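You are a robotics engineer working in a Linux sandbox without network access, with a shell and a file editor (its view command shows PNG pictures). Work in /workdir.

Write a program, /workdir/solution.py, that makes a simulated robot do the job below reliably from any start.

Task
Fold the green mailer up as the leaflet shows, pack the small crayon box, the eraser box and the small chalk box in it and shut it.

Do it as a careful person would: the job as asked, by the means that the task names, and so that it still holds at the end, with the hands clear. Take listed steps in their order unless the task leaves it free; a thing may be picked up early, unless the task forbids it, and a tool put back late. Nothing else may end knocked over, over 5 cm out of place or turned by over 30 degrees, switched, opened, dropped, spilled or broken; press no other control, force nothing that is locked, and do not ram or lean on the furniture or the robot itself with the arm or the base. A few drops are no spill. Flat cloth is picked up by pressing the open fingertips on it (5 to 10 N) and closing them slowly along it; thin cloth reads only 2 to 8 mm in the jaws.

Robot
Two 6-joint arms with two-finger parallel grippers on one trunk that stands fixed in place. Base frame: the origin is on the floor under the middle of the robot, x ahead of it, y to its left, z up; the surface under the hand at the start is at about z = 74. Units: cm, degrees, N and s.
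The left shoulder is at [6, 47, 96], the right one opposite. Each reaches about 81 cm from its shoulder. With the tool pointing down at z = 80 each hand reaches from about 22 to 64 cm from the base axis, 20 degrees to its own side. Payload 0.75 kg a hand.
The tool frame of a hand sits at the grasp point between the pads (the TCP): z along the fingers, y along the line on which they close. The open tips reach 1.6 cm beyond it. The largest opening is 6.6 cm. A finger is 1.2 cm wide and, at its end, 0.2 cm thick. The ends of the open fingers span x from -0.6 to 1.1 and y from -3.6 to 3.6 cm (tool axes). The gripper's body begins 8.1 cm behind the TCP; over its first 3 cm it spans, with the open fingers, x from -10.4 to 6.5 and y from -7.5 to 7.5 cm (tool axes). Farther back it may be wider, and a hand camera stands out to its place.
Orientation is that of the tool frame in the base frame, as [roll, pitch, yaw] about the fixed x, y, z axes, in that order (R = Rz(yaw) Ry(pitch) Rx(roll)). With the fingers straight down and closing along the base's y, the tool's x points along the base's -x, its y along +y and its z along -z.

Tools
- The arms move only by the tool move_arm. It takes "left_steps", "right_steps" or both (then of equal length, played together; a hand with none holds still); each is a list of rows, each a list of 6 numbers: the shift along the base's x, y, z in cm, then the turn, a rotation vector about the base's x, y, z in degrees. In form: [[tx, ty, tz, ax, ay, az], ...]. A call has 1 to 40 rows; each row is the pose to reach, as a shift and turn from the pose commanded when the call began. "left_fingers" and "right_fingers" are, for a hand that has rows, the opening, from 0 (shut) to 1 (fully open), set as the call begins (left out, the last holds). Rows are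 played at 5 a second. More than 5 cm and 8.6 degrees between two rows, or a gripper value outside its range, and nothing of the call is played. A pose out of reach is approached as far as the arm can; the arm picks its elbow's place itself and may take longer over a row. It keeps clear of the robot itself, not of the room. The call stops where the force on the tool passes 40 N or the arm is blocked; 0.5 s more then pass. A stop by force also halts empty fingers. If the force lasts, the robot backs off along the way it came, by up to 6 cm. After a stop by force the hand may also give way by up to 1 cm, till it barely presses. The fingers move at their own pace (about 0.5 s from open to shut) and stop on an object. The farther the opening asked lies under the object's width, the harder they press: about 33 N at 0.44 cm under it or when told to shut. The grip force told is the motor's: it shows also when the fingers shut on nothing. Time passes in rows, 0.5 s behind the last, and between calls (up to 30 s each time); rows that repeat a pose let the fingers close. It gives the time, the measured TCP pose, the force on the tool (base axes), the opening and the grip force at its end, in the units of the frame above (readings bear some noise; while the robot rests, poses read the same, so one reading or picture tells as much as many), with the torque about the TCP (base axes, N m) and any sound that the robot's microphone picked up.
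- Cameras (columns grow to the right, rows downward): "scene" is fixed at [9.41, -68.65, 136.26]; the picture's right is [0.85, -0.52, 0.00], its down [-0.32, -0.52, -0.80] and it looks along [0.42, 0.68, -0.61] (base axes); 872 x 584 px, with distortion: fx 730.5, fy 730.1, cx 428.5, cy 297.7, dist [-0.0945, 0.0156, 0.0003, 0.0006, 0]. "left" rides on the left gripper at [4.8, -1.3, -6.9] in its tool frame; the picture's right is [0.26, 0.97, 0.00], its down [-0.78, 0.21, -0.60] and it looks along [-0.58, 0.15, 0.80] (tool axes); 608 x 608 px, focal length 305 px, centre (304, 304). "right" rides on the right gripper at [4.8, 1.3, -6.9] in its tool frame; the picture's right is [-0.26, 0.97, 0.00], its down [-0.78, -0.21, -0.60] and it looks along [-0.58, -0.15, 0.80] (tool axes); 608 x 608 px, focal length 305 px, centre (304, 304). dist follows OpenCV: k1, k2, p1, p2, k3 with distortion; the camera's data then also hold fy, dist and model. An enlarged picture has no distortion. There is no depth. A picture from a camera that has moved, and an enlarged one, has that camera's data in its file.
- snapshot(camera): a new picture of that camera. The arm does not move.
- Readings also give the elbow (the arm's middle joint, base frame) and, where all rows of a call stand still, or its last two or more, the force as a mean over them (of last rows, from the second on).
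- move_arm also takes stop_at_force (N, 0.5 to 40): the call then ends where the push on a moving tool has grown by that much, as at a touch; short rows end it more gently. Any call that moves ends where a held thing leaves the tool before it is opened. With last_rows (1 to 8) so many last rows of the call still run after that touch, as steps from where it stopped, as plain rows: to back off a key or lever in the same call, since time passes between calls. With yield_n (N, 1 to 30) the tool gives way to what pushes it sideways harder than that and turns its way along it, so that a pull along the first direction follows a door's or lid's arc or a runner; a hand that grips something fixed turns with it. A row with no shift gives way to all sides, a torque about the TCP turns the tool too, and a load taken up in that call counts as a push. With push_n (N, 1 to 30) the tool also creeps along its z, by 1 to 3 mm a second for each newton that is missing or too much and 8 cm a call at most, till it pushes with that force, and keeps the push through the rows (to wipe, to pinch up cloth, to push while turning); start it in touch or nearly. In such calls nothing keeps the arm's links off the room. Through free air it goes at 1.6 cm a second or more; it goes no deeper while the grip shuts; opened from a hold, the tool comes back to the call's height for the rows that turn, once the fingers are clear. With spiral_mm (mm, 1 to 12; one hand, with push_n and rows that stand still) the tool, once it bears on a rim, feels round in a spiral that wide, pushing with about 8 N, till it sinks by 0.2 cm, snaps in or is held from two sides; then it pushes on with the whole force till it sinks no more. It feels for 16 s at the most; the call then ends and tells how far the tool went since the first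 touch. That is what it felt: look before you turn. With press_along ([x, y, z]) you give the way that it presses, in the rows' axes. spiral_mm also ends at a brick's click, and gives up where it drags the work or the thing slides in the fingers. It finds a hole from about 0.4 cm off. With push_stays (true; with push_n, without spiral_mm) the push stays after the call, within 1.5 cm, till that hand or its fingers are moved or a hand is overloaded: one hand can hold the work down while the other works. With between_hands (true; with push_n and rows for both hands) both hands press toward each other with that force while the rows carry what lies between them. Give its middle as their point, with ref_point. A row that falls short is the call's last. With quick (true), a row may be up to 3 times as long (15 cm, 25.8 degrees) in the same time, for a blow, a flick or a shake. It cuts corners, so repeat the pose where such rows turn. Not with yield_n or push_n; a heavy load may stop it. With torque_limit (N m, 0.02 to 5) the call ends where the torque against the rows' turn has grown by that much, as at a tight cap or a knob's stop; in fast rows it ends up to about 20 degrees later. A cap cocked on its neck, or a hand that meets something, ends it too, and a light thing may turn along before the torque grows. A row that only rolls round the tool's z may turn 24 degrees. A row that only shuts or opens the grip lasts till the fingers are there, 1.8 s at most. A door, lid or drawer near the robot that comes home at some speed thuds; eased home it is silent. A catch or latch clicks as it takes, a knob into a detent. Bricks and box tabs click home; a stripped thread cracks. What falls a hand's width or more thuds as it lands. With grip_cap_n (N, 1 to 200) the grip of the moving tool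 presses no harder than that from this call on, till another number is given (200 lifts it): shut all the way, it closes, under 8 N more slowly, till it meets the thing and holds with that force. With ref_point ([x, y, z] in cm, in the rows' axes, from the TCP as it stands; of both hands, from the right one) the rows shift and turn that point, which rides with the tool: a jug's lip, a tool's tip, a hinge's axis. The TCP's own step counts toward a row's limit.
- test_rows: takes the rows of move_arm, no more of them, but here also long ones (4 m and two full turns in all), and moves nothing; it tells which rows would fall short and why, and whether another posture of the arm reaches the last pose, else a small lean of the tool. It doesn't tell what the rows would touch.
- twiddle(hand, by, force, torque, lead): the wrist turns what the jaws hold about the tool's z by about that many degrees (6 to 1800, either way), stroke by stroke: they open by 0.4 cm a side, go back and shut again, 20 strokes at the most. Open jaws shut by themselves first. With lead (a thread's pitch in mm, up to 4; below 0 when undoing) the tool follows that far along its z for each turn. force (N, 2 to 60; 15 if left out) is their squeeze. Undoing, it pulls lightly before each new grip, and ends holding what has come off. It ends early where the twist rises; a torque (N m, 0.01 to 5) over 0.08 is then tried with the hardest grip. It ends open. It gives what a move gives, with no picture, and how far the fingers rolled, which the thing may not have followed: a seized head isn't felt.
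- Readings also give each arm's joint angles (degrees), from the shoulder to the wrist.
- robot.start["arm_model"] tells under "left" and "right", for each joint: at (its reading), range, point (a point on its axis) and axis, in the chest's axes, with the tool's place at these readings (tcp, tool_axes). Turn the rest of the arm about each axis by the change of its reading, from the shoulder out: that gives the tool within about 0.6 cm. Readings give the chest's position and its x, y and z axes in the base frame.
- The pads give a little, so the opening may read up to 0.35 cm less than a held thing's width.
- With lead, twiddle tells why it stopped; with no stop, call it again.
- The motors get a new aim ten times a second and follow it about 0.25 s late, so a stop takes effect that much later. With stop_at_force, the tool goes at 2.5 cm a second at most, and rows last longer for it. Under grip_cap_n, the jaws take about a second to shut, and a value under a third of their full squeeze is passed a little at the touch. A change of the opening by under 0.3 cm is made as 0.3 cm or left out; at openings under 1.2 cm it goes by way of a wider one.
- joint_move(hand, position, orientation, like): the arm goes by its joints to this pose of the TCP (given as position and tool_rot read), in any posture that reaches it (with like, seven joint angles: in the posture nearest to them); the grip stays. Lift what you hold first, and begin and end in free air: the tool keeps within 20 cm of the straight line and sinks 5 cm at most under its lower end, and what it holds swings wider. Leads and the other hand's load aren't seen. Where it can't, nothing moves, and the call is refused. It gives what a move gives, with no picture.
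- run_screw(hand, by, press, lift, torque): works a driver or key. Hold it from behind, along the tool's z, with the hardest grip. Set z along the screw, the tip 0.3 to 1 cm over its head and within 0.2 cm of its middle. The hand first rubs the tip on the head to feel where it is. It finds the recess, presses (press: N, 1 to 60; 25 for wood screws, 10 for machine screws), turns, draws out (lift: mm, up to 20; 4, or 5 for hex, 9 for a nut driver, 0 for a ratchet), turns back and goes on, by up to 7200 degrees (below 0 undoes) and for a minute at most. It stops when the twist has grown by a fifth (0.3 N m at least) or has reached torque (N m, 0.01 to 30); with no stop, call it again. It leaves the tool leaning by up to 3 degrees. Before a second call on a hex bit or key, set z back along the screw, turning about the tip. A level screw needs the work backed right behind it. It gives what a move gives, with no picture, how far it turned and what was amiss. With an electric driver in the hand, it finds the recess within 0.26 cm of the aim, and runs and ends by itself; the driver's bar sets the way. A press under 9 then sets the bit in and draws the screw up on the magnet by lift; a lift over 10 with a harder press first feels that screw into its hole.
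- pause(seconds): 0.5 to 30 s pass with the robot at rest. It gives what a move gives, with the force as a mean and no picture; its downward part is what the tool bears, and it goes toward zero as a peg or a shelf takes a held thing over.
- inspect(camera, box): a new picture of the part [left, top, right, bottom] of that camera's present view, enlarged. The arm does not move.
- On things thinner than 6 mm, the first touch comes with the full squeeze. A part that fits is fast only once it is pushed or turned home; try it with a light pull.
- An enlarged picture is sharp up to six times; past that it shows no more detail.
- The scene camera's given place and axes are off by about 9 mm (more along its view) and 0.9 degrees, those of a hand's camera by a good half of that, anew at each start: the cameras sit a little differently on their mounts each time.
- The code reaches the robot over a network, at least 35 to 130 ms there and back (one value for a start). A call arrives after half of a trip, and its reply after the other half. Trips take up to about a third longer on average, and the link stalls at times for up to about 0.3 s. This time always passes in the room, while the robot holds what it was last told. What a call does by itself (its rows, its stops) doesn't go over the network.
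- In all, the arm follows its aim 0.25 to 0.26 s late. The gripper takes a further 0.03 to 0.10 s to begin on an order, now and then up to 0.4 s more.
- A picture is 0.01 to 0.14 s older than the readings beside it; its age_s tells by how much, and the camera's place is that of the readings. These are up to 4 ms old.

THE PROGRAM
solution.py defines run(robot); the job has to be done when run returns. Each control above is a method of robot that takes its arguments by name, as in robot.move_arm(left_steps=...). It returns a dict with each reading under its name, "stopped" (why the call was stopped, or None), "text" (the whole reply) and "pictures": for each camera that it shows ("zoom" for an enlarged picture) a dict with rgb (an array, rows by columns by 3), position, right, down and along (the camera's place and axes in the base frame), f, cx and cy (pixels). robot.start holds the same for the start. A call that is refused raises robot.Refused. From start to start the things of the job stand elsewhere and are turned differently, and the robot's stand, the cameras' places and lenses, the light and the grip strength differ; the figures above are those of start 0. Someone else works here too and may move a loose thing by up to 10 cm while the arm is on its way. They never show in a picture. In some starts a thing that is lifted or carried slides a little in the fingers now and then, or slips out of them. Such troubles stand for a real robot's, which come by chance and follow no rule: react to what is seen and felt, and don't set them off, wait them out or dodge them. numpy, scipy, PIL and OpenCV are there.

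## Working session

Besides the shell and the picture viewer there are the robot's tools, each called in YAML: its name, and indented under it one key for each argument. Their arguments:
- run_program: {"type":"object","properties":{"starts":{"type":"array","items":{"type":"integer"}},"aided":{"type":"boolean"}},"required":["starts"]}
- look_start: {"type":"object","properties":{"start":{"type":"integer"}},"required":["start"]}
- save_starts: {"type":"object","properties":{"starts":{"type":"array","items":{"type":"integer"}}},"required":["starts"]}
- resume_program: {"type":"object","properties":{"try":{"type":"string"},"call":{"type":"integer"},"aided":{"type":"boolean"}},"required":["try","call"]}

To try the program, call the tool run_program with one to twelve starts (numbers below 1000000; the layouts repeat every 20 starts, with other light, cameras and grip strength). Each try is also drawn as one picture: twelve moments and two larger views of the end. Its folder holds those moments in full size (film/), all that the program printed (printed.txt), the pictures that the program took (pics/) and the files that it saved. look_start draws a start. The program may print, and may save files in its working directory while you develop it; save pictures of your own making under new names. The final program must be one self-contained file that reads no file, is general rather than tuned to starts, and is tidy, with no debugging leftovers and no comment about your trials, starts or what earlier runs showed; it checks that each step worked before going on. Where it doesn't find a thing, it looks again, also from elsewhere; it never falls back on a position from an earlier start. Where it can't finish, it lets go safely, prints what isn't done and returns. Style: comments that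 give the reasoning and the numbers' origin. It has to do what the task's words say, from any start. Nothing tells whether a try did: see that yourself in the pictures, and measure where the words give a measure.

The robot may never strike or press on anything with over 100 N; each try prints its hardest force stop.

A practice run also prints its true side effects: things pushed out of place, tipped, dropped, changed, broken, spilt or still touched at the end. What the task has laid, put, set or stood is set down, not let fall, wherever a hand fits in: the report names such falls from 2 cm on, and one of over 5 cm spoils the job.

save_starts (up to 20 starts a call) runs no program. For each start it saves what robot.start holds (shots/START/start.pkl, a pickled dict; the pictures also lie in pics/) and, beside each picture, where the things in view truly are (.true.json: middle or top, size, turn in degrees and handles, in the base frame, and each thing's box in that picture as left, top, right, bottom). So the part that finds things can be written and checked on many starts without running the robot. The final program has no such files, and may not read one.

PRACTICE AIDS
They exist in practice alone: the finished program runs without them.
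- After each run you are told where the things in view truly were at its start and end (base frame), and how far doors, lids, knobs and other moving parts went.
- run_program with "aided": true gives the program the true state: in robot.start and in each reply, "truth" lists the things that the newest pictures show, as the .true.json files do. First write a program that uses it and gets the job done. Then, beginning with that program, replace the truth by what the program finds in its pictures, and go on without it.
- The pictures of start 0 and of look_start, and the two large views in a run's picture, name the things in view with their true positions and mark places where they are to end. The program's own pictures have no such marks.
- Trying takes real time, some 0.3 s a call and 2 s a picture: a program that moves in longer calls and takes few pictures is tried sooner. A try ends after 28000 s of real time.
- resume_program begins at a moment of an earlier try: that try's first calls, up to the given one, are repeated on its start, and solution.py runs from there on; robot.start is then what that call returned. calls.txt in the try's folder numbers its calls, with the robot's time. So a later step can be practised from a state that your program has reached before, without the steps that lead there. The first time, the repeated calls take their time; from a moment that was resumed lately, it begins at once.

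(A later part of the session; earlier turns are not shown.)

resume_program:
  try: "104_start210"
  call: 243
  aided: true

```text
start 210: the program ran to its end; ended at 626 s after 52 calls; force stops 0; side effects: kit mailer lid is still touched; picture: runs/107_start210/film.png
truly, at the start (base frame, cm): green mailer middle [29.8, -20.5, 74.1], turned -75.0 degrees; small crayon box middle [41.5, 9.4, 75.2], turned -133.0 degrees; green mailer inside top [30.2, -20.4, 74.3], turned -75.0 degrees; eraser box middle [35.6, 15.6, 75.2], turned -133.0 degrees; small chalk box middle [30.1, 21.4, 75.2], turned -133.0 degrees; green mailer back wall middle [37.7, -18.5, 74.1], turned to -0.0 degrees (shut 90.0, open 0.0); green mailer right back ear middle [40.3, -29.4, 74.1], turned to 0.0 degrees (shut 90.0, open 0.0); green mailer right outer wall middle [32.9, -32.4, 74.1], turned to -0.0 degrees (shut 90.0, open 0.0); green mailer lid middle [45.3, -16.5, 74.1], turned to -0.0 degrees (shut 90.0, open 0.0); green mailer front wall middle [22.1, -22.5, 74.1], turned to 0.0 degrees (shut 90.0, open 0.0); green mailer right wall top middle [33.7, -35.5, 74.1], turned to -0.0 degrees (shut 90.0, open 0.0); green mailer right lid wing middle [47.9, -26.5, 74.1], turned to 0.0 degrees (shut 90.0, open 0.0); green mailer left back ear middle [34.7, -7.7, 74.1], turned to 0.0 degrees (shut 90.0, open 0.0); green mailer right front ear middle [25.0, -33.4, 74.1], turned to -0.0 degrees (shut 90.0, open 0.0); green mailer left outer wall middle [26.8, -8.7, 74.1], turned to -0.0 degrees (shut 90.0, open 0.0); green mailer right inner wall middle [34.5, -38.6, 74.1], turned to -0.0 degrees (shut 90.0, open 0.0)
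truly, at the end (base frame, cm): green mailer middle [32.0, -20.2, 74.2], turned -92.0 degrees; small crayon box middle [41.5, 9.4, 75.2], turned -133.0 degrees; green mailer inside top [32.4, -20.2, 74.3], turned -92.0 degrees; eraser box middle [35.6, 15.6, 75.2], turned -133.0 degrees; small chalk box middle [30.1, 21.4, 75.2], turned -133.0 degrees; green mailer left lid wing middle [37.9, -10.0, 85.0], turned to 0.3 degrees (shut 90.0, open 0.0); green mailer left back ear middle [35.5, -10.7, 77.1], turned to 76.1 degrees (shut 90.0, open 0.0); green mailer lid middle [37.6, -20.3, 84.9], turned to 5.2 degrees (shut 90.0, open 0.0); green mailer back wall middle [37.4, -20.3, 77.1], turned to 85.2 degrees (shut 90.0, open 0.0); green mailer left front ear middle [29.1, -11.0, 77.1], turned to 88.4 degrees (shut 90.0, open 0.0); green mailer left outer wall middle [32.4, -7.9, 74.2], turned to 0.7 degrees (shut 90.0, open 0.0); green mailer right inner wall middle [31.5, -37.0, 77.9], turned to 0.1 degrees (shut 90.0, open 0.0); green mailer tuck flap middle [37.6, -20.3, 92.4], turned to 0.0 degrees (shut 90.0, open 0.0); green mailer left wall top middle [32.5, -4.7, 74.2], turned to 0.1 degrees (shut 90.0, open 0.0); green mailer right lid wing middle [37.3, -30.6, 85.0], turned to 0.3 degrees (shut 90.0, open 0.0); green mailer left inner wall middle [32.6, -1.5, 74.3], turned to -0.1 degrees (shut 90.0, open 0.0)
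truly, parts that move: green mailer back wall turns from 90 (shut) to 0 (open) degrees: -0 at the start, -0 to 89.9 on the way, 85.2 at the end; green mailer right back ear turns from 90 (shut) to 0 (open) degrees: 0 at the start, 0 to 138.2 on the way, 80.4 at the end; green mailer right outer wall turns from 90 (shut) to 0 (open) degrees: -0 at the start, -0 to 9.1 on the way, 6.9 at the end; green mailer lid turns from 90 (shut) to 0 (open) degrees: -0 at the start, -0 to 5.5 on the way, 5.2 at the end; green mailer front wall turns from 90 (shut) to 0 (open) degrees: 0 at the start, 0 to 88.4 on the way, 83.7 at the end; green mailer right wall top turns from 90 (shut) to 0 (open) degrees: -0 at the start, -0 to 83.9 on the way, 53.5 at the end; green mailer right lid wing turns from 90 (shut) to 0 (open) degrees: 0 at the start, 0 to 0.3 on the way, 0.3 at the end; green mailer left back ear turns from 90 (shut) to 0 (open) degrees: 0 at the start, 0 to 76.2 on the way, 76.1 at the end
```

```bash
cd /workdir; dev/lg 210 107 210 | tail -n +22 | head -60
```

```text
[270] let_go:120 l e[0.1 0 0] F[8 4 -2] w0.19 front=88
[271] open_and_leave:108 l e[0 0 0] F[-5 -2 1] w3.5 front=84
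[277] LOOK hold:129 3 681 0.97 moved [0 0.1] 0 off [0.29 -0.36] -0.9 {}
[279] shut_on_card:113 l e[0.1 0 0] F[7 6 0] w0.19 
[280] hold:139 l e[0 0.3 0.8] F[2 2 0] w0.19 back=90
[281] hold:146 l e[0.4 -0.3 0.8] F[-5 -5 4] w0.19 back=86 lid=5 mailer(31.8,-20.2,74.2,-92,0)
[284] LOOK raise_flap:73 2 356 0.86 moved [0.2 -0.2] 1 off [0.23 -0.62] -0.0 {}
[285] raise_flap:78 l e[0.4 -0.3 0.8] F[-3 -4 4] w0.19 | r e[0 0.2 -0.1] F[-1 -2 2] w6.57 
[286] raise_flap:79 r e[-0.1 0.2 -0.2] F[1 3 -3] w6.57 
[287] raise_flap:85 l e[0.4 -0.2 0.8] F[-3 -4 4] w0.19 | r e[0.1 0.1 -0.2] F[1 3 -5] w6.6 outerR=9 topR=66
[288] raise_flap:86 r e[-0.2 0 -0.1] F[1 0 2] w6.57 
[289] raise_flap:87 r e[0 -0.1 -0.1] F[-1 3 -2] w6.57 
[290] raise_flap:88 topR=54
[293] LOOK raise_flap:91 2 468 0.95 moved [-0.3 0.2] 0 off [0.29 -0.33] -0.5 {'innerR': (5, 0)}
[295] END 178s cpu 4 {'move_arm': array([34 , 153.75]), 'snapshot': array([17 , 19.71]), 'inspect': array([1 , 1.36])}
```

```bash
cd /workdir; ls; cat solution.py; wc -l src/*.py; ls dev; ls old | tail -20
```

```text
dev
old
pics
runs
shots
solution.py
src
start0
tab.py
tab2.py
import sys; sys.path.insert(0,'/workdir/dev')
from ex import *
import i_sides
def run(robot):
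    work=begin(robot,'104_start210',243,limit=0)
    def stop(*a): raise SystemExit
    try:
        fold_ears(work,"right")
        i_sides.fold_ears=stop
        proceed(work,5,5)
    except SystemExit: pass
    finally: zoom(work,80); finish(work)
   148 src/a_geometry.py
   100 src/b_mailer.py
   295 src/c_vision.py
   145 src/d_hands.py
   110 src/e_rig.py
    80 src/f_survey.py
   171 src/g_work.py
   221 src/h_walls.py
   212 src/i_sides.py
    84 src/j_items.py
   245 src/k_pack.py
   181 src/l_close.py
    60 src/z_run.py
  2052 total
__pycache__
allmap.py
build.py
cal1.py
cal2.py
cal_005_start17.pkl
cal_005_start2.pkl
col.py
dv.py
ed.py
ends.py
ex.py
fing.py
fing2.py
fit.py
h_cage.py
harness_full.py
inside.py
kin.py
lag.py
lay.py
lg
lib0.py
lk.py
ls
model.py
mont.py
pic.py
py
rect.py
rect2.py
reg.py
shape.py
t_ears.py
t_find.py
t_items.py
top.py
top2.py
vw.py
k_close.py
solution_077.py
solution_081.py
solution_087.py
solution_088.py
src_058
src_081
src_087
src_088
```

```bash
cd /workdir; cat src/i_sides.py
```

```text
from h_walls import *

# ----------------------------------------------------------------------------------------------
# Ears and side walls: one hand holds the mailer, the other works at its own end
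# ----------------------------------------------------------------------------------------------

# For each wall's ear: the hand's lean, the height of the push, and (ear's angle, hand's turn) on the way.
EAR_PATHS = {"back": (50, 1.3, ((-25, 15), (0, 15), (45, 10), (90, 0), (115, -6), (136, -12))),
             "front": (30, 2.3, ((-25, 10), (0, 10), (45, 5), (90, 0), (115, 0), (134, 0), (146, 0)))}


def ear_name(wall, side):
    return "ear" + wall[0].upper() + END[side]


def ear_push(side, wall, wall_angle, angle, yaw):
    """The fingertips keep 2.1 cm up, or they could catch the edge of the flat side flap, over which they pass."""
    lean, height, _ = EAR_PATHS[wall]
    toward, ear = 1 if wall == "back" else -1, ear_name(wall, "right")
    x, y, z = folded({wall: wall_angle, ear: angle})[ear]((9 + 3.7, toward * (5.15 + height), -0.55))
    return sided(side, Pose((x, y, max(z, 2.1)), rz(toward * yaw) @ ry(lean) @ CAM_RIGHT))


def ears_under(work, side, least):
    """The walls whose ear is folded by less than that. Ears hardly show in the outline,
    but from WATCH their cut top edges are brown lines on green."""
    view, x, angles = work.view(side), np.linspace(10.2, 13.4, 17), np.arange(0, 111, 3)
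    for wall in EAR_PATHS:
        ear = ear_name(wall, side)
        y = np.interp(x, (9.0, 11.27, 13.73), (10.66, 10.52, 9.08)) * (1 if wall == "back" else -1)
        edge = np.c_[-SIDE[side] * x, y, 0 * x]
        lines = [line_on_green(view, (work.box @ folded({**work.angles, ear: a})[ear])(edge)) for a in angles]
        work.angles[ear] = float(angles[np.argmax(lines)]) if max(lines) > 0.05 else 0.0
        log("ear", ear, work.angles[ear], max(lines))
    return [wall for wall in EAR_PATHS if work.angles[ear_name(wall, side)] < least]


def fold_ears(work, side):
    """Shut fingers push each ear to 135 degrees, from where it springs back to about 76.
    Under 60 degrees it would stand in the side wall's way like a strut."""
    for _ in range(3):
        # The mailer is turned so that the working wrist stays clear of its stops and of its straight pose.
        work.hold(OTHER[side], "front", on_table(33, -20.3, -95 if side == "left" else -88))
        work.approach(side, sided(side, WATCH), FULL_OPENING, "back")
        for wall in ears_under(work, side, 68):
            path = [ear_push(side, wall, work.angles[wall], *k) for k in EAR_PATHS[wall][2]]
            work.go({side: work.route(side, backed(path[0], 6)) + path[:1]}, {side: 0}, free=True)
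            work.go({side: path[1:]}, step=1.5)
            caught = np.linalg.norm(work.lag(side, 3)) > 2
            work.go({side: path[-1].shifted(work.lag(side, 0.8))}, rest=0 if caught else SETTING_ROWS)
            work.go({side: path[4:1:-1] + [backed(path[2], 8)]}, step=1.5, free=True)
            if caught:
                break
            work.angles[ear_name(wall, side)] = 0.58 * EAR_PATHS[wall][2][-1][0]
        work.watch(side)
        work.look()
        if not ears_under(work, side, 59):
            return
        # The mailer may have slid or tilted in the holding fingers, so they take it anew.
        work.let_go()
    raise Trouble(f"the {side} ears do not stay in")


def under_flap(side, x, z):
    return sided(side, finger_at((x, -1.5, z), ry(45) @ CAM_FRONT, FULL_OPENING, (1, 0, 0)))


def raise_flap(work, side):
    """The holding hand tips the mailer by 9 degrees, so that a finger gets under the flap. That finger stands
    the outer wall up and bends the rest over its top. It pushes close to the top, so that the first of the two
    creases there takes the fold: only then will the inner wall reach down to its slot."""
    holder, end = OTHER[side], END[side]
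    work.approach(side, under_flap(side, 24, 8), FULL_OPENING, "front")
    # A flap that is bent already (it keeps 50 degrees at most) needs less tipping, or it would meet the upper finger.
    bent = dict(topR=min(work.angles["top" + end], 50), innerR=work.angles["inner" + end])
    level, edge, flat = work.at(holder), vec(-9.3, 0, 0), np.clip((40 - bent["topR"]) / 25, 0, 1)
    tipped = sided(side, Pose(edge, ry(-9 * flat)) @ Pose(-edge) @ sided(side, level.shifted(0, 0, 0.5 * flat)))
    work.go({holder: tipped, side: under_flap(side, 23.5 + flat, 1 + 1.6 * flat)}, step=1.5)
    work.go({side: under_flap(side, 16.5 + 1.5 * flat, 1 + 0.9 * flat)}, step=1.5)
    # The fingertip stays at nearly one spot of the flap: sliding down it, it would buckle the flap.
    # On a bent one that spot is next to the crease, which is soft by now and would yield before the wall rises.
    arc = [under_flap(side, *folded({"outerR": a, **bent})["innerR"]((16 + beyond * flat, 0, 0))[::2])
           for a, beyond in ((18, 2.1), (38, 1.9), (55, 1.7), (72, 1.6), (88, 1.6))]
    over = [under_flap(side, 9.3 - 2.7 * sin(a), 5.84 + 2.7 * cos(a)) for a in (25, 50, 75, 96)]
    work.go({holder: level, side: arc[0]}, step=1)
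    work.go({side: arc[1:] + over}, step=1.5)
    work.go({side: over[-1].shifted(work.lag(side, 0.5) * (1, 0, 1))}, rest=SETTING_ROWS)
    work.go({side: [under_flap(side, *k) for k in ((7.4, 7.7), (9.3, 8.4), (13, 7.5), (19, 8))]}, step=2.5, free=True)
    work.angles.update({"outer" + end: 50, "top" + end: 55, "inner" + end: 8})
    work.watch(side)
    work.look("front", *(name + end for name in ("outer", "top", "inner")))


def astride(side, x, z, opening=FULL_OPENING, lean=0, roll=0, finger=-1):
    """The fingers on both sides of the side wall, placed by the inner (-1) or the outer (1) one. A hand that
    leans has to roll as well, or its wrist would meet its stop."""
    point = (x, -1.8 - (finger > 0) * roll / 18, z)
    return sided(side, finger_at(point, ry(lean) @ rz(-roll) @ CAM_BACK, opening, (finger, 0, 0)))


def lay_over(work, side):
    """The inner finger pushes on the flap, so that the outer wall stands up and the rest lies over the ears."""
    rest, top, inner = (work.angles[name + END[side]] for name in ("outer", "top", "inner"))

    def on_inner(outer, lean, roll):
        x, _, z = folded(dict(outerR=outer, topR=top, innerR=inner))["innerR"]((19.0, 0, -0.3))
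        return astride(side, x, z, lean=lean, roll=roll)

    start = on_inner(rest - 25, 8, 24)
    work.travel(side, start.shifted(-2 * SIDE[side], 0, 2), FULL_OPENING)
    path = [start, on_inner(rest, 8, 15), on_inner(rest / 2 + 48, 5, 0), on_inner(96, 5, 0), astride(side, 5.9, 4.9, lean=6)]
    work.go({side: path}, step=1.5)


def lay_over_curled(work, side):
    """A flap that has sprung out again stays curled, and pressing on it would drag the ears along.
    So the outer finger stands the wall up, while the inner one passes over the flap."""
    x, _, z = folded(dict(outerR=work.angles["outer" + END[side]]))["outerR"]((15.14, 0, 0))
    start, nearly = (astride(side, *k, lean=20, roll=27, finger=1) for k in ((x + 0.7, z - 0.7), (10.6, 4.6)))
    work.travel(side, start.shifted(0, 0, 4), FULL_OPENING)
    work.go({side: [start, nearly]}, step=1)
    work.go({side: astride(side, 9.4, 4.6, 3.9, 14, 14, finger=1)}, {side: 3.9}, step=1)


def clamp(work, side):
    """The jaws press the inner wall against the outer one; both and the ears between them then read 0.85 cm.
    Its tab drags on the bottom and has to rise by 0.4 cm: so they grip low, and rock to lift the inner pad."""
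    hand = work.hands[side]
    for _ in range(4):
        height = 0.9 + np.clip(work.lag(side, 2)[2], -0.5, 0)
        work.go({side: astride(side, 8.45, height, 0.85, -5)}, {side: 0}, step=1, rest=3, grip_cap_n=200)
        if hand.opening > 1.15:
            work.go({side: astride(side, 8.45, 1.0, 0.85, 7)}, step=1, rest=2)
        if not 1.15 < hand.opening < 3:
            break
        work.go({side: astride(side, 8.45, height, 0.85, 0)}, {side: hand.opening + 0.8}, step=1, rest=2)
    return 0.6 < hand.opening <= 1.15


def draw_down(work, side):
    """With a light grip the pads slide down the two walls, and take the inner one along till its tab clicks."""
    hand = work.hands[side]
    work.go({side: astride(side, 8.45, 0.9 - hand.depth(14), 0.85, -5)}, {side: 0}, step=0.5, rest=3, grip_cap_n=10)
    for squeeze in (12, 18):
        if "click" in work.heard:
            return
        work.go({side: astride(side, 8.45, 0.9, 0.85)}, {side: 1.6}, step=1, rest=2)
        work.go({side: astride(side, 8.45, 2.0, 0.85, 4)}, step=1)
        work.go({side: work.at(side)}, {side: 0}, rest=5, grip_cap_n=squeeze)
        work.go({side: astride(side, 8.45, 1.2 - hand.depth(1.4 * squeeze), 0.85, -6)}, step=0.5, rest=2)


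def roll_flap(work, side):
    """The inner finger pushes the inner wall down inside, and the jaws clamp it and draw it home."""
    end, hand = END[side], work.hands[side]
    (lay_over_curled if side in work.curled else lay_over)(work, side)
    work.curled.add(side)
    work.go({side: [astride(side, 5.9, 4.6, 3.9, 3), astride(side, 6.1, 1.6, 3.9)]}, {side: 3.9}, step=1)
    work.go({side: astride(side, 6.9, 0.9, 2.8, -5)}, {side: 2.8}, step=1)
    if clamp(work, side):
        draw_down(work, side)
    work.go({side: work.tip(side)}, {side: hand.opening + 2.2}, step=1, rest=2, grip_cap_n=200)
    work.go({side: [astride(side, 8.3, 8, 0.85), astride(side, 15, 10, 0.85, 10, 20)]}, free=True)
    work.angles.update({"outer" + end: 90, "top" + end: 80, "inner" + end: 100, "earF" + end: 90, "earB" + end: 90})


def press_home(work, side):
    """A press on the wall's top drives the tab through its slot; it clicks 0.5 cm below the first touch."""
    def above(x, z):
        return sided(side, Pose((x, -1.5, z), ry(50) @ CAM_FRONT))

    work.go({side: work.route(side, above(9, 8.5)) + [above(7.4, 6.3)]}, {side: 0}, free=True)
    work.go({side: above(7.4, 5.2 - work.hands[side].depth(12))}, step=0.5, rest=2)
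    work.go({side: [above(7.4, 6.5), above(9, 8.5)]}, step=1.5, free=True)
    work.angles.update({"top" + END[side]: 88, "inner" + END[side]: 92})


def fold_side(work, side):
    holder, end = OTHER[side], END[side]
    creases = [name + end for name in ("outer", "top", "inner")]
    work.heard = ""
    for _ in range(4):
        if work.angles["outer" + end] < 35:
            work.hold(holder, "lid", on_table(33, -20.3, -93))
            raise_flap(work, side)
            if work.angles["outer" + end] < 35:
                fold_ears(work, side)
                continue
        # With its flap up the mailer can come nearer to the tray, and so into the left arm's reach.
        work.hold(holder, "lid", on_table(33, -20.3, -93) if side == "right" else on_table(35, -10, -90))
        work.approach(side, sided(side, WATCH), 6.6, "front", *creases)
        if 35 <= work.angles["outer" + end] < 80:
            roll_flap(work, side)
            work.watch(side)
            work.look("front", *creases, or_else=[dict(zip(creases, (51, 48, 62)))])
        if work.angles["outer" + end] >= 80:
            press_home(work, side)
            if "click" in work.heard:
                return
            set_front_upright(work, side)
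    raise Trouble(f"the {side} side wall does not click home")


def set_front_upright(work, side):
    """The tab only finds its slot while the front wall stands upright, and that may have sunk outward."""
    def before(y, z):
        return sided(side, Pose((6, y, z), ry(15) @ CAM_BACK))

    work.go({side: work.route(side, before(-8.5, 7.5)) + [before(-8.5, 4.5)]}, {side: 0}, free=True)
    work.go({side: before(-5.7, 4.5)}, step=1, rest=2)
    work.go({side: [before(-8, 4.5), before(-8, 9)]}, step=2, free=True)
    work.angles["front"] = 90
```

```bash
cd /workdir; ls runs | tail -30; ls runs/107*; cat runs/107*/printed.txt | tail -60; cat dev/ex.py; cat dev/harness_full.py
```

```text
090_start94
090_start96
091_start85
092_start85
093_start85
094_start85
095_start85
096_start85
097_start85
098_start85
099_start85
100_start85
101_start85
102_start85
103_start85
104_start201
104_start202
104_start204
104_start205
104_start207
104_start209
104_start210
104_start211
104_start214
104_start216
104_start217
104_start218
105_start210
106_start210
107_start210
calls.txt
film
film.png
log.txt
looks
pics
printed.txt
solution.py
st
texts.txt
from dv import *
import importlib, traceback
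for _f in sorted(glob.glob('/workdir/src/[g-z]_*.py')): globals().update({k:v for k,v in vars(importlib.import_module(os.path.basename(_f)[:-3])).items() if not k.startswith('__')})
TN={'front':'front wall','back':'back wall','lid':'lid','tuck':'tuck flap'}
for _e,_s in (('L','left'),('R','right')): TN.update({'earF'+_e:_s+' front ear','earB'+_e:_s+' back ear','outer'+_e:_s+' outer wall','top'+_e:_s+' wall top','inner'+_e:_s+' inner wall','wing'+_e:_s+' lid wing'})
class S: tol=2.5; ang={}; things={}; troubles=0; limit=99; t0=time.time(); inside=False
def ang(name):
    t=tget('green mailer '+name); return t['now'] if t else None
def changed():
    out=[]
    for k,n in TN.items():
        a=ang(n)
        if a is not None and abs(a-S.ang.get(k,0))>S.tol: S.ang[k]=a; out.append(f'{k}={a:.0f}')
    for t in Dev.truth or []:
        if 'now' not in t and 'centre' in t and t['name'].split()[-1] in ('mailer','box','tray'):
            v=np.r_[t['centre'],t.get('yaw',0)/5,t.get('tilt',0)/5]; n=t['name'].replace('small ','').replace('green ','').split()[0]
            if n not in S.things or np.abs(v-S.things[n]).max()>0.35:
                S.things[n]=v; out.append(f"{n}({t['centre'][0]},{t['centre'][1]},{t['centre'][2]},{t.get('yaw',0):.0f},{t.get('tilt',0):.0f})")
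    return ' '.join(out)
def caller():
    for f in traceback.extract_stack()[::-1]:
        if f.name not in ('caller','move','go','logged_move','note','look','travel','approach'): return f'{f.name}:{f.lineno}'
_move=Rig.move
def logged_move(self,paths,fingers=None,**kw):
    self.robot.save()
    try: _move(self,paths,fingers,**kw)
    finally:
        R=self.box.R.T if self.box else np.eye(3); s=[]
        for k in paths:
            h=self.hands[k]
            if not kw.get('free'): s.append(f"{k[0]} e{(R@(h.tip.p-h.aim.p)).round(1)} F{(R@h.force).round(0)} w{h.opening}")
        c=changed()
        if s or c: log(caller(),' | '.join(s),c)
Rig.move=logged_move
def note(work,views,creases,fits,fit):
    t=tget('green mailer'); d=(fit.pose.p[:2]-t['centre'][:2]).round(2) if t else None
    tr={k:ang(n) for k,n in TN.items()}
    bad={k:(round(fit.angles[k]),round(a)) for k,a in tr.items() if a is not None and (abs(fit.angles[k]-a)>7 or k in creases[:4])}
    log('LOOK',caller(),len(views),fit.support,f'{fit.agreement:.2f}',[f.support-len(f.against) for f in fits] if len(fits)>1 else '','moved',work.box.inv()(fit.pose.p)[:2].round(1),f'{wrap(fit.pose.yaw-work.box.yaw):.0f}',
        'off',d,f"{wrap(fit.pose.yaw-t['yaw']):.1f}" if t else f'at {fit.pose.p[:2]} {fit.pose.yaw:.0f}',bad if t else {k:round(fit.angles[k]) for k in creases})
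    os.makedirs('looks',exist_ok=True)
    pickle.dump(dict(cams=[(Dev.n-len(views)+i+1,c) for i,c in enumerate(work.cams[-len(views):])],box=work.box,angles=work.angles,creases=creases,truth=(t,tr),fit=(fit.pose,fit.angles)),open(f'looks/{Dev.n}.pkl','wb'))
builtins.note=note
_view=Rig.view
def logged_view(self,camera):
    v=_view(self,camera); self.cams=getattr(self,'cams',[])[-3:]+[(camera,v.pose)]; return v
Rig.view=logged_view
def stop_here():
    S.troubles+=1
    if S.troubles>S.limit: raise SystemExit('too many troubles')
builtins.stop_here=stop_here
def begin(robot,run=None,n=0,limit=99):
    robot=Dev(robot,n); S.ang={}; S.things={}; S.troubles=0; S.limit=limit; S.t0=time.time()
    if run is None: rig=Work(robot)
    else:
        rig=load(run,n); rig.robot=robot; rig.__class__=Work
    Dev.obj=rig
    return rig
def finish(rig):
    rig.robot.save(); log('END',changed(),f'{time.time()-S.t0:.0f}s cpu {time.process_time():.0f}',Dev.spent)
def zoom(rig,half=120,at=(0,0,5)):
    v=View(dict(rig.robot.start['pictures']['scene']) if 'scene' in rig.robot.start.get('pictures',{}) else rig.robot.snapshot(camera='scene')['pictures']['scene'])
    u,w=v.project(rig.box(at)); u=np.clip(u,half*1.5,872-half*1.5); w=np.clip(w,half,584-half)
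    rig.call('inspect',camera='scene',box=[int(u-half*1.5),int(w-half),int(u+half*1.5),int(w+half)])
builtins.zoom=zoom
def truth_off(name,pose):
    t=tget(name) or tget('small '+name)
    return f"{(pose.p-np.array(t['centre'])+(0,0,0.8)).round(2)} {(pose.yaw-t['yaw'])%180-90:.1f}" if t else None
builtins.truth_off=truth_off
def proceed(work,first=0,last=99):
    for k,step in list(enumerate(STEPS))[first:last+1]:
        work.step=k; log('STEP',k,step[0])
        if not attempt(work,*step): return give_up(work,STEPS[k:])
def resume(robot,cands,limit=3):
    """cands: (run, call, first, last); picks the one whose readings match"""
    def miss(c):
        w=load(c[0],c[1]); return sum(np.linalg.norm(w.hands[s].reading.p-robot.start[s+'_position']) for s in SIDE)
    c=min(cands,key=miss); work=begin(robot,c[0],c[1],limit); log('RESUME',c,round(miss(c),2))
    vars(work).setdefault('curled',set(c[4:])); vars(work).setdefault('laid',set())
    try: proceed(work,c[2],c[3])
    except SystemExit: pass
    zoom(work,80); finish(work)
def cage_probe(work,pics=False):
    """logs where the right fingertips are, against the true lid and tuck"""
    t=tget('green mailer')
    if not t: return
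    box=on_table(*t['centre'][:2],t['yaw']); a=dict(back=ang('back wall'),lid=ang('lid'),tuck=ang('tuck flap'))
    if None in a.values(): return
    P=folded(a); h=work.hands['right']; tip=box.inv()@h.tip
    y=tip.R[:,1]*np.sign(tip.R[1,1])
    on_lid=P['lid'].inv()(tip.p+y*h.opening/2); on_tuck=P['tuck'].inv()(tip.p-y*h.opening/2)
    log('   probe',a,'wings',ang('left lid wing'),ang('right lid wing'),'lidfinger',(on_lid-(0,20.93,-0.14)).round(2),'tuckfinger',(on_tuck-(0,20.93,-0.14)).round(2),'true box in believed',work.box.inv()(box.p)[:2].round(2),f'{wrap(box.yaw-work.box.yaw):.1f}')
    if pics: zoom(work,60,(0,0,9))
import sys; sys.path.insert(0,'/workdir/dev')
from ex import *
def run(robot):
    work=begin(robot,limit=6)
    try: proceed(work)
    except SystemExit: pass
    zoom(work,80); finish(work)
```

```bash
cd /workdir; cat src/b_mailer.py src/g_work.py src/z_run.py
```

```text
from a_geometry import *

# ----------------------------------------------------------------------------------------------
# The mailer: rigid panels on creases
# ----------------------------------------------------------------------------------------------
# The die cut was measured on rectified pictures of the flat blank. Mailer axes: origin in the
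# middle of the bottom, x to the right, y toward the lid, z up. L and R are the sides x < 0, x > 0.

CARD = 0.28


def die_cut():
    panels = {}

    def add(name, parent, pivot, axis, outline):
        a = np.array(outline, float)
        if np.sum(a[:, 0] * np.roll(a[:, 1], -1) - a[:, 1] * np.roll(a[:, 0], -1)) < 0:
            a = a[::-1]
        panels[name] = dict(parent=parent, pivot=vec(*pivot, 0), axis=vec(*axis, 0), outline=a)

    def both(half):
        return half + [(-x, y) for x, y in half[::-1] if x]

    add("bottom", None, (0, 0), (1, 0), both([(9.3, -5.15), (9.3, 5.15)]))
    add("front", "bottom", (0, -5.15), (-1, 0),
        both([(0, -9.78), (0.6, -9.93), (1.0, -10.35), (1.12, -10.84), (9.0, -10.84), (9.0, -5.15)]))
    add("back", "bottom", (0, 5.15), (1, 0), both([(9.0, 5.15), (9.0, 10.96)]))
    add("lid", "back", (0, 10.96), (1, 0), both([(8.26, 10.96), (8.26, 20.93)]))
    add("tuck", "lid", (0, 20.93), (1, 0),
        both([(7.78, 20.93), (7.78, 23.9), (7.62, 24.7), (7.2, 25.38), (6.48, 25.9), (5.65, 26.07)]))
    ear = [(9.0, 5.47), (13.33, 5.47), (13.73, 5.9), (13.73, 9.08), (11.27, 10.52), (9.0, 10.66)]
    wing = [(8.26, 11.24), (9.0, 11.33), (9.82, 11.67), (10.56, 12.18), (11.51, 13.11), (12.56, 14.51),
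            (13.14, 15.47), (13.14, 18.5), (8.26, 20.25)]
    for end, s in (("L", -1), ("R", 1)):
        for name, parent, outline in (
                ("earF", "front", [(x, -y) for x, y in ear]),
                ("earB", "back", ear),
                ("outer", "bottom", [(9.3, -5.15), (10, -5.27), (15.14, -5.27), (15.14, 5.27), (10, 5.27), (9.3, 5.15)]),
                ("top", "outer" + end, [(15.14, -4.85), (15.81, -4.83), (15.81, 4.83), (15.14, 4.85)]),
                ("inner", "top" + end, [(15.81, -4.83), (21.35, -4.54), (21.35, 4.54), (15.81, 4.83)]),
                ("wing", "lid", wing)):
            add(name + end, parent, (s * outline[0][0], 0), (0, -s), [(s * x, y) for x, y in outline])
    return panels


PANELS = die_cut()
NAMES = list(PANELS)


def folded(angles):
    """For each panel, the pose that takes its flat coordinates to the mailer's at these crease angles."""
    poses = {}
    for name, panel in PANELS.items():
        R = rot(panel["axis"] * angles.get(name, 0.0))
        turn = Pose(panel["pivot"] - R @ panel["pivot"], R)
        poses[name] = poses[panel["parent"]] @ turn if panel["parent"] else turn
    return poses


def within(outline, xy):
    x, y = xy[:, :1], xy[:, 1:2]
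    a, b = outline, np.roll(outline, -1, 0)
    crossing = (b[:, 0] - a[:, 0]) * (y - a[:, 1]) / (b[:, 1] - a[:, 1] + 1e-12) + a[:, 0]
    return (((a[:, 1] > y) != (b[:, 1] > y)) & (x < crossing)).sum(1) % 2 == 1


def ray_hits(poses, eye, rays):
    """How far along each ray (1 = its end) each panel is met; inf where it is missed."""
    hits = np.full((len(rays), len(NAMES)), np.inf)
    for i, name in enumerate(NAMES):
        o, d = poses[name].inv()(eye), rays @ poses[name].R
        s = -o[2] / np.where(np.abs(d[:, 2]) < 1e-9, 1e-9, d[:, 2])
        met = (s > 0) & within(PANELS[name]["outline"], o[:2] + s[:, None] * d[:, :2])
        hits[met, i] = s[met]
    return hits


def edge_samples(step):
    """Rows of (panel number, x, y, direction) along all panel edges."""
    rows = []
    for i, name in enumerate(NAMES):
        a = PANELS[name]["outline"]
        for p, q in zip(a, np.roll(a, -1, 0)):
            n = int(round(np.linalg.norm(q - p) / step))
            rows += [[i, *(p + (q - p) * (k + 0.5) / n), *unit(q - p)] for k in range(n)]
    return np.array(rows)


def carried_by():
    """[i, j] is true where crease j moves panel i."""
    table = np.zeros((len(NAMES), len(NAMES)), bool)
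    for i, name in enumerate(NAMES):
        while PANELS[name]["parent"]:
            table[i, NAMES.index(name)] = True
            name = PANELS[name]["parent"]
    return table


EDGES = edge_samples(0.4)
CARRIED = carried_by()
from f_survey import *

# ----------------------------------------------------------------------------------------------
# Working on the mailer. Poses from here on are in the mailer's axes; they are written for the
# right hand and mirrored for the left.
# ----------------------------------------------------------------------------------------------

END = {"left": "L", "right": "R"}

# Fingers straight down, named by the side that the hand's camera is on.
CAM_LEFT, CAM_FRONT, CAM_RIGHT, CAM_BACK = (rz(a) @ DOWN for a in (0, 90, 180, -90))

# From here a hand's camera has the whole mailer in view, also with the lid upright.
WATCH = Pose((21, 0, 13), ry(25) @ CAM_RIGHT)

# Where a hand takes a panel to hold the mailer (flat coordinates), and the creases' angles then.
GRIPS = {
    "front": (Pose((3.5, -7.75, 0), rx(90) @ ry(28) @ CAM_LEFT), dict(front=84)),
    "lid": (Pose((7.0, 14.15, 0), attitude((-sin(55), -cos(55), 0), (-cos(55), sin(55), 0))), dict(back=92, lid=0)),
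    "tuck": (Pose((6.2, 23.73, 0), attitude((-sin(75), -cos(75), 0), (-cos(75), sin(75), 0))), dict(back=90, lid=0, tuck=0)),
}

# A crease gives back a third of its fold, and takes about 5 s to set.
SETTING_ROWS = 24


def sided(side, pose):
    if side == "right":
        return pose
    mirror = np.diag([-1.0, 1, 1])
    return Pose(mirror @ pose.p, mirror @ pose.R @ np.diag([1.0, -1, 1]))


def finger_at(point, R, opening, outward):
    """Tip pose that puts the inner edge of one fingertip on `point`: that of the finger on the `outward` side."""
    y = R[:, 1] * np.sign(R[:, 1] @ np.asarray(outward, float))
    return Pose(np.asarray(point, float) - y * opening / 2, R)


def grip(side, part, angles):
    return sided(side, folded(angles)[part] @ GRIPS[part][0])


class Work(Rig):
    """The robot and what it believes of the mailer: its pose `box` and its creases' `angles`."""

    def __init__(self, robot):
        super().__init__(robot)
        self.box, self.angles = None, dict.fromkeys(NAMES[1:], 0.0)
        self.cast, self.curled, self.laid = np.zeros(2), set(), set()

    def go(self, paths, fingers=None, **options):
        self.move({s: [self.box @ p for p in (path if isinstance(path, list) else [path])] for s, path in paths.items()},
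                  fingers, **options)

    def at(self, side):
        return self.box.inv() @ self.hands[side].aim

    def tip(self, side):
        return self.box.inv() @ self.hands[side].tip

    def lag(self, side, most):
        """By how much a pushing hand stays behind its aim."""
        lag = self.at(side).p - self.tip(side).p
        return lag * min(1, most / (np.linalg.norm(lag) + 1e-9))

    def swing(self, side, start, goal):
        return [self.box.inv() @ p for p in self.hands[side].swing(self.box @ start, self.box @ goal)]

    def route(self, side, goal):
        """Waypoints to `goal` that do all turning beyond the hand's own end of the mailer."""
        def outside(pose):
            x, y, z = sided(side, pose).p
            return Pose((-SIDE[side] * max(x, 21), max(y, -3), max(z, 11)), pose.R)

        start = outside(self.at(side))
        return [start] + self.swing(side, start, outside(goal)) + [goal]

    def travel(self, side, goal, opening):
        self.go({side: self.route(side, goal)}, {side: opening}, free=True)

    def look(self, *creases, hands=tuple(SIDE), or_else=()):
        """Fits the model anew. The named creases may be far from what was believed, and `or_else` lists
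        other sets of angles that the last action may have left. Returns how far the mailer has moved."""
        views, fits = [self.view(c) for c in ("scene", *hands) if c not in self.holding], []
        for other in ({}, *or_else):
            pose, angles = climb(views, self.box, {**self.angles, **other}, creases)
            doubts = {n: 6 if n in creases else 2 for n in angles}
            fits.append(Fit([copy(v) for v in views], pose, angles, (0.6, 0.6, 0.01, 0.01, 0.01, 2), (0.1, 0.2), doubts))
        fit = max(fits, key=lambda f: f.support - len(f.against))
        note(self, views, creases, fits, fit)
        check(fit.support > 80 and fit.agreement > 0.5, "the mailer does not look as it should")
        moved = vec(1, 0.2) @ self.box.gap(fit.pose)
        self.box, self.angles = on_table(*fit.pose.p[:2], fit.pose.yaw), fit.angles
        return moved

    def approach(self, side, goal, opening, *creases):
        """Goes to `goal`, just short of the work, and looks from there."""
        self.travel(side, goal, opening)
        check(self.look(*creases) < 3, "the mailer has moved")

    def watch(self, *sides):
        self.go({s: self.route(s, sided(s, WATCH)) for s in sides}, dict.fromkeys(sides, FULL_OPENING), free=True)

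    def open_and_leave(self, side, opening, distance=8):
        tip = self.tip(side)
        self.holding.pop(side, None)
        self.go({side: tip}, {side: opening}, rest=2, grip_cap_n=200)
        self.go({side: backed(tip, distance)}, step=2, free=True)

    def shut_on_card(self, side, pose):
        """The card reads 0.2 cm between the pads."""
        self.go({side: pose}, {side: 0}, rest=3, grip_cap_n=200)
        check(0.08 < self.hands[side].opening < 0.5, "the fingers missed the card")

    def let_go(self):
        for side, part in list(self.holding.items()):
            if part == "front":
                # Friction keeps the wall up to 11 degrees beyond where it springs to: it is left at the inner end of that band.
                self.go({side: [grip(side, part, dict(front=a)) for a in (92, 88)]}, step=1)
                self.angles["front"] = 86
            self.open_and_leave(side, 3.5)
            self.watch(side)

    def hold(self, side, part, place):
        """The hand takes the mailer by that panel, slides it to `place` and keeps it down on the table."""
        if self.holding.get(side) != part:
            self.let_go()
            self.approach(side, backed(grip(side, part, self.angles), 8), 3.0 if part == "front" else 5.0, "front", "back")
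            pose = grip(side, part, self.angles)
            self.go({side: [backed(pose, 5), pose]}, step=2, free=True)
            self.shut_on_card(side, pose)
            self.holding[side] = part
            if part == "tuck" and self.angles["tuck"] > 30:
                # The spring of a bent tuck outweighs the mailer and would swing it up, so the bend is taken out first.
                back = [grip(side, part, dict(back=90, tuck=a)).shifted(0, 0, -0.35) for a in (30, 0, -35)]
                self.go({side: back}, step=2, rest=SETTING_ROWS)
            self.angles.update(GRIPS[part][1])
            self.go({side: grip(side, part, self.angles).shifted(0, 0, -0.1 - self.hands[side].depth(5))}, step=1)
        if not near(self.box, place, 1.0, 3):
            in_hand, stops = self.hands[side].tip.inv() @ self.box, [place]
            if side == "right" and self.angles["outerL"] < 35 and abs(wrap(place.yaw - self.box.yaw)) > 4:
                # The flat left flap may end within 1 cm of the tray and would hook it in a turn: that is made farther off.
                stops[:0] = [on_table(p.p[0], place.p[1] - 2.5, p.yaw) for p in (self.box, place)]
            try:
                self.move({side: [stop @ self.at(side) for stop in stops]}, step=2)
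            finally:
                box = self.hands[side].tip @ in_hand
                self.box = on_table(*box.p[:2], box.yaw)
            check(self.hands[side].opening > 0.08, "the mailer slipped out of the fingers")

    def withdraw(self):
        """Both hands let go of the mailer and draw back along their fingers, the holding one last."""
        for side in sorted(SIDE, key=lambda s: s in self.holding):
            x, y, z = self.tip(side).p
            if abs(x) < 20 and abs(y) < 27 and z < 22 or z < 6:
                self.open_and_leave(side, max(self.hands[side].opening, 2.5 * (self.hands[side].opening > 0.08)))
            self.holding.pop(side, None)

    def recover(self):
        """After trouble the hands get clear, and the mailer is looked at afresh."""
        self.withdraw()
        if self.angles["back"] < 20:
            self.move({s: hand.swing(hand.aim, park(s)) for s, hand in self.hands.items()}, free=True)
            blank, share = find_blank([self.view("scene")])
            self.box = blank if share > 0.6 else self.box
        else:
            with suppress(Trouble):
                self.look(*NAMES[1:], hands=())
            self.watch(*SIDE)
        self.look(*NAMES[1:])
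from l_close import *

# ----------------------------------------------------------------------------------------------
# The job, in the leaflet's order
# ----------------------------------------------------------------------------------------------


def find_mailer(work):
    work.box = survey(work)


STEPS = [
    ("find the flat mailer", find_mailer),
    ("fold the front wall up", raise_front),
    ("fold the back wall up", raise_back),
    ("fold the left ears in", fold_ears, "left"),
    ("fold the right ears in", fold_ears, "right"),
    ("roll the right side wall", fold_side, "right"),
    ("roll the left side wall", fold_side, "left"),
    *((f"pack the {item.name}", pack, item) for item in ITEMS),
    ("leave the wings room beside the boxes", make_room),
    ("fold the left wing in", fold_wing, "left"),
    ("fold the right wing in", fold_wing, "right"),
    ("fold the tuck", fold_tuck),
    ("shut the lid", shut_lid),
]


def attempt(work, name, step, *arguments):
    """Each step first looks at what is left of it, so it can be begun again after trouble,
    which includes a picture that gives a fit nothing to work on."""
    for again in range(6):
        try:
            if again and work.box:
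                work.recover()
            step(work, *arguments)
            return True
        except (Trouble, ValueError, cv2.error) as trouble:
            log("TROUBLE", trouble)
            print(f"Trouble at '{name}': {trouble}")
            stop_here()
    return False


def give_up(work, steps):
    try:
        if work.box:
            work.withdraw()
        work.move({s: hand.tip.shifted(0, 0, max(0, 98 - hand.tip.p[2])) for s, hand in work.hands.items()}, step=2)
    except Trouble as trouble:
        print("The hands may not be clear:", trouble)
    print("Not done:", "; ".join(name for name, *_ in steps))


def run(robot):
    work = Work(robot)
    for k, step in enumerate(STEPS):
        if not attempt(work, *step):
            return give_up(work, STEPS[k:])
    print("The mailer is folded, packed and shut.")
```

```bash
cd /workdir; cat runs/107_start210/log.txt | cut -c1-220 | tail -70; ls runs/107_start210/pics | tail
```

```text
[244] open_and_leave:108 l e[ 0.1  0.1 -0.1] F[ 0.  1. -2.] w3.5 back=79 earFL=88 earBL=76 mailer(32.3,-20.5,74.1,-92,0) crayon(41.5,9.4,75.2,-133,0) eraser(35.6,15.6,75.2,-133,0) chalk(30.1,21.4,75.2,-133,0)
[245] open_and_leave:109  topR=47 mailer(32.0,-20.2,74.1,-90,0)
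[246] watch:103  earBR=63
[247] hold:129  front=84
[250] LOOK hold:129 3 543 0.91  moved [-0.4 -0.2] 2 off [ 0.33 -0.35] -0.4 {'front': (86, 84), 'back': (79, 79)}
[252] shut_on_card:113 l e[-0.  -0.  -0.1] F[-7. -3.  1.] w0.19 
[253] hold:139 l e[0.3 0.3 0.7] F[3. 1. 9.] w0.19 
[256] LOOK fold_ears:44 2 497 0.92  moved [0.2 0.3] 0 off [ 0.31 -0.26] -1.0 {'back': (77, 77)}
[257] ear earBR 60.00 0.30
[257] ear earFR 0.00 0.18
[259] fold_ears:48 r e[0.1 0.2 0. ] F[ 2.  2. -2.] w0.0 back=71 earBR=138 topR=83 innerR=6 mailer(32.2,-20.6,74.1,-90,0)
[260] fold_ears:50 r e[0.  0.2 0.1] F[ 1.  2. -2.] w0.0 
[261] fold_ears:51  earBR=80 topR=47 innerR=1
[263] fold_ears:48 r e[-0.   0.2  0.1] F[ 0.  3. -3.] w0.0 earFR=149 mailer(32.4,-20.4,74.1,-88,0)
[264] fold_ears:50 r e[-0.1  0.1  0.2] F[-1.  3. -0.] w0.0 earFR=152
[265] fold_ears:51  earFR=88
[268] LOOK fold_ears:56 2 528 0.97  moved [-0.  0.] 1 off [ 0.34 -0.33] -1.3 {}
[269] ear earBR 75.00 0.30
[269] ear earFR 87.00 0.30
[269] STEP 5 roll the right side wall
[270] let_go:120 l e[ 0.1 -0.   0. ] F[ 8.  4. -2.] w0.19 front=88
[271] open_and_leave:108 l e[ 0. -0. -0.] F[-5. -2.  1.] w3.5 front=84
[277] LOOK hold:129 3 681 0.97  moved [0.  0.1] 0 off [ 0.29 -0.36] -0.9 {}
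[279] shut_on_card:113 l e[ 0.1 -0.   0. ] F[7. 6. 0.] w0.19 
[280] hold:139 l e[0.  0.3 0.8] F[ 2.  2. -0.] w0.19 back=90
[281] hold:146 l e[ 0.4 -0.3  0.8] F[-5. -5.  4.] w0.19 back=86 lid=5 mailer(31.8,-20.2,74.2,-92,0)
[284] LOOK raise_flap:73 2 356 0.86  moved [ 0.2 -0.2] 1 off [ 0.23 -0.62] -0.0 {}
[285] raise_flap:78 l e[ 0.4 -0.3  0.8] F[-3. -4.  4.] w0.19 | r e[ 0.   0.2 -0.1] F[-1. -2.  2.] w6.57 
[286] raise_flap:79 r e[-0.1  0.2 -0.2] F[ 1.  3. -3.] w6.57 
[287] raise_flap:85 l e[ 0.4 -0.2  0.8] F[-3. -4.  4.] w0.19 | r e[ 0.1  0.1 -0.2] F[ 1.  3. -5.] w6.6 outerR=9 topR=66
[288] raise_flap:86 r e[-0.2  0.  -0.1] F[1. 0. 2.] w6.57 
[289] raise_flap:87 r e[ 0.  -0.1 -0.1] F[-1.  3. -2.] w6.57 
[290] raise_flap:88  topR=54
[293] LOOK raise_flap:91 2 468 0.95  moved [-0.3  0.2] -0 off [ 0.29 -0.33] -0.5 {'innerR': (5, 0)}
[295] END  178s cpu 4 {'move_arm': array([ 34.  , 153.75]), 'snapshot': array([17.  , 19.71]), 'inspect': array([1.  , 1.36])}
328_right.json
328_right.png
336_scene.json
336_scene.png
337_right.json
337_right.png
338_scene.json
338_scene.png
339_zoom.json
339_zoom.png
```

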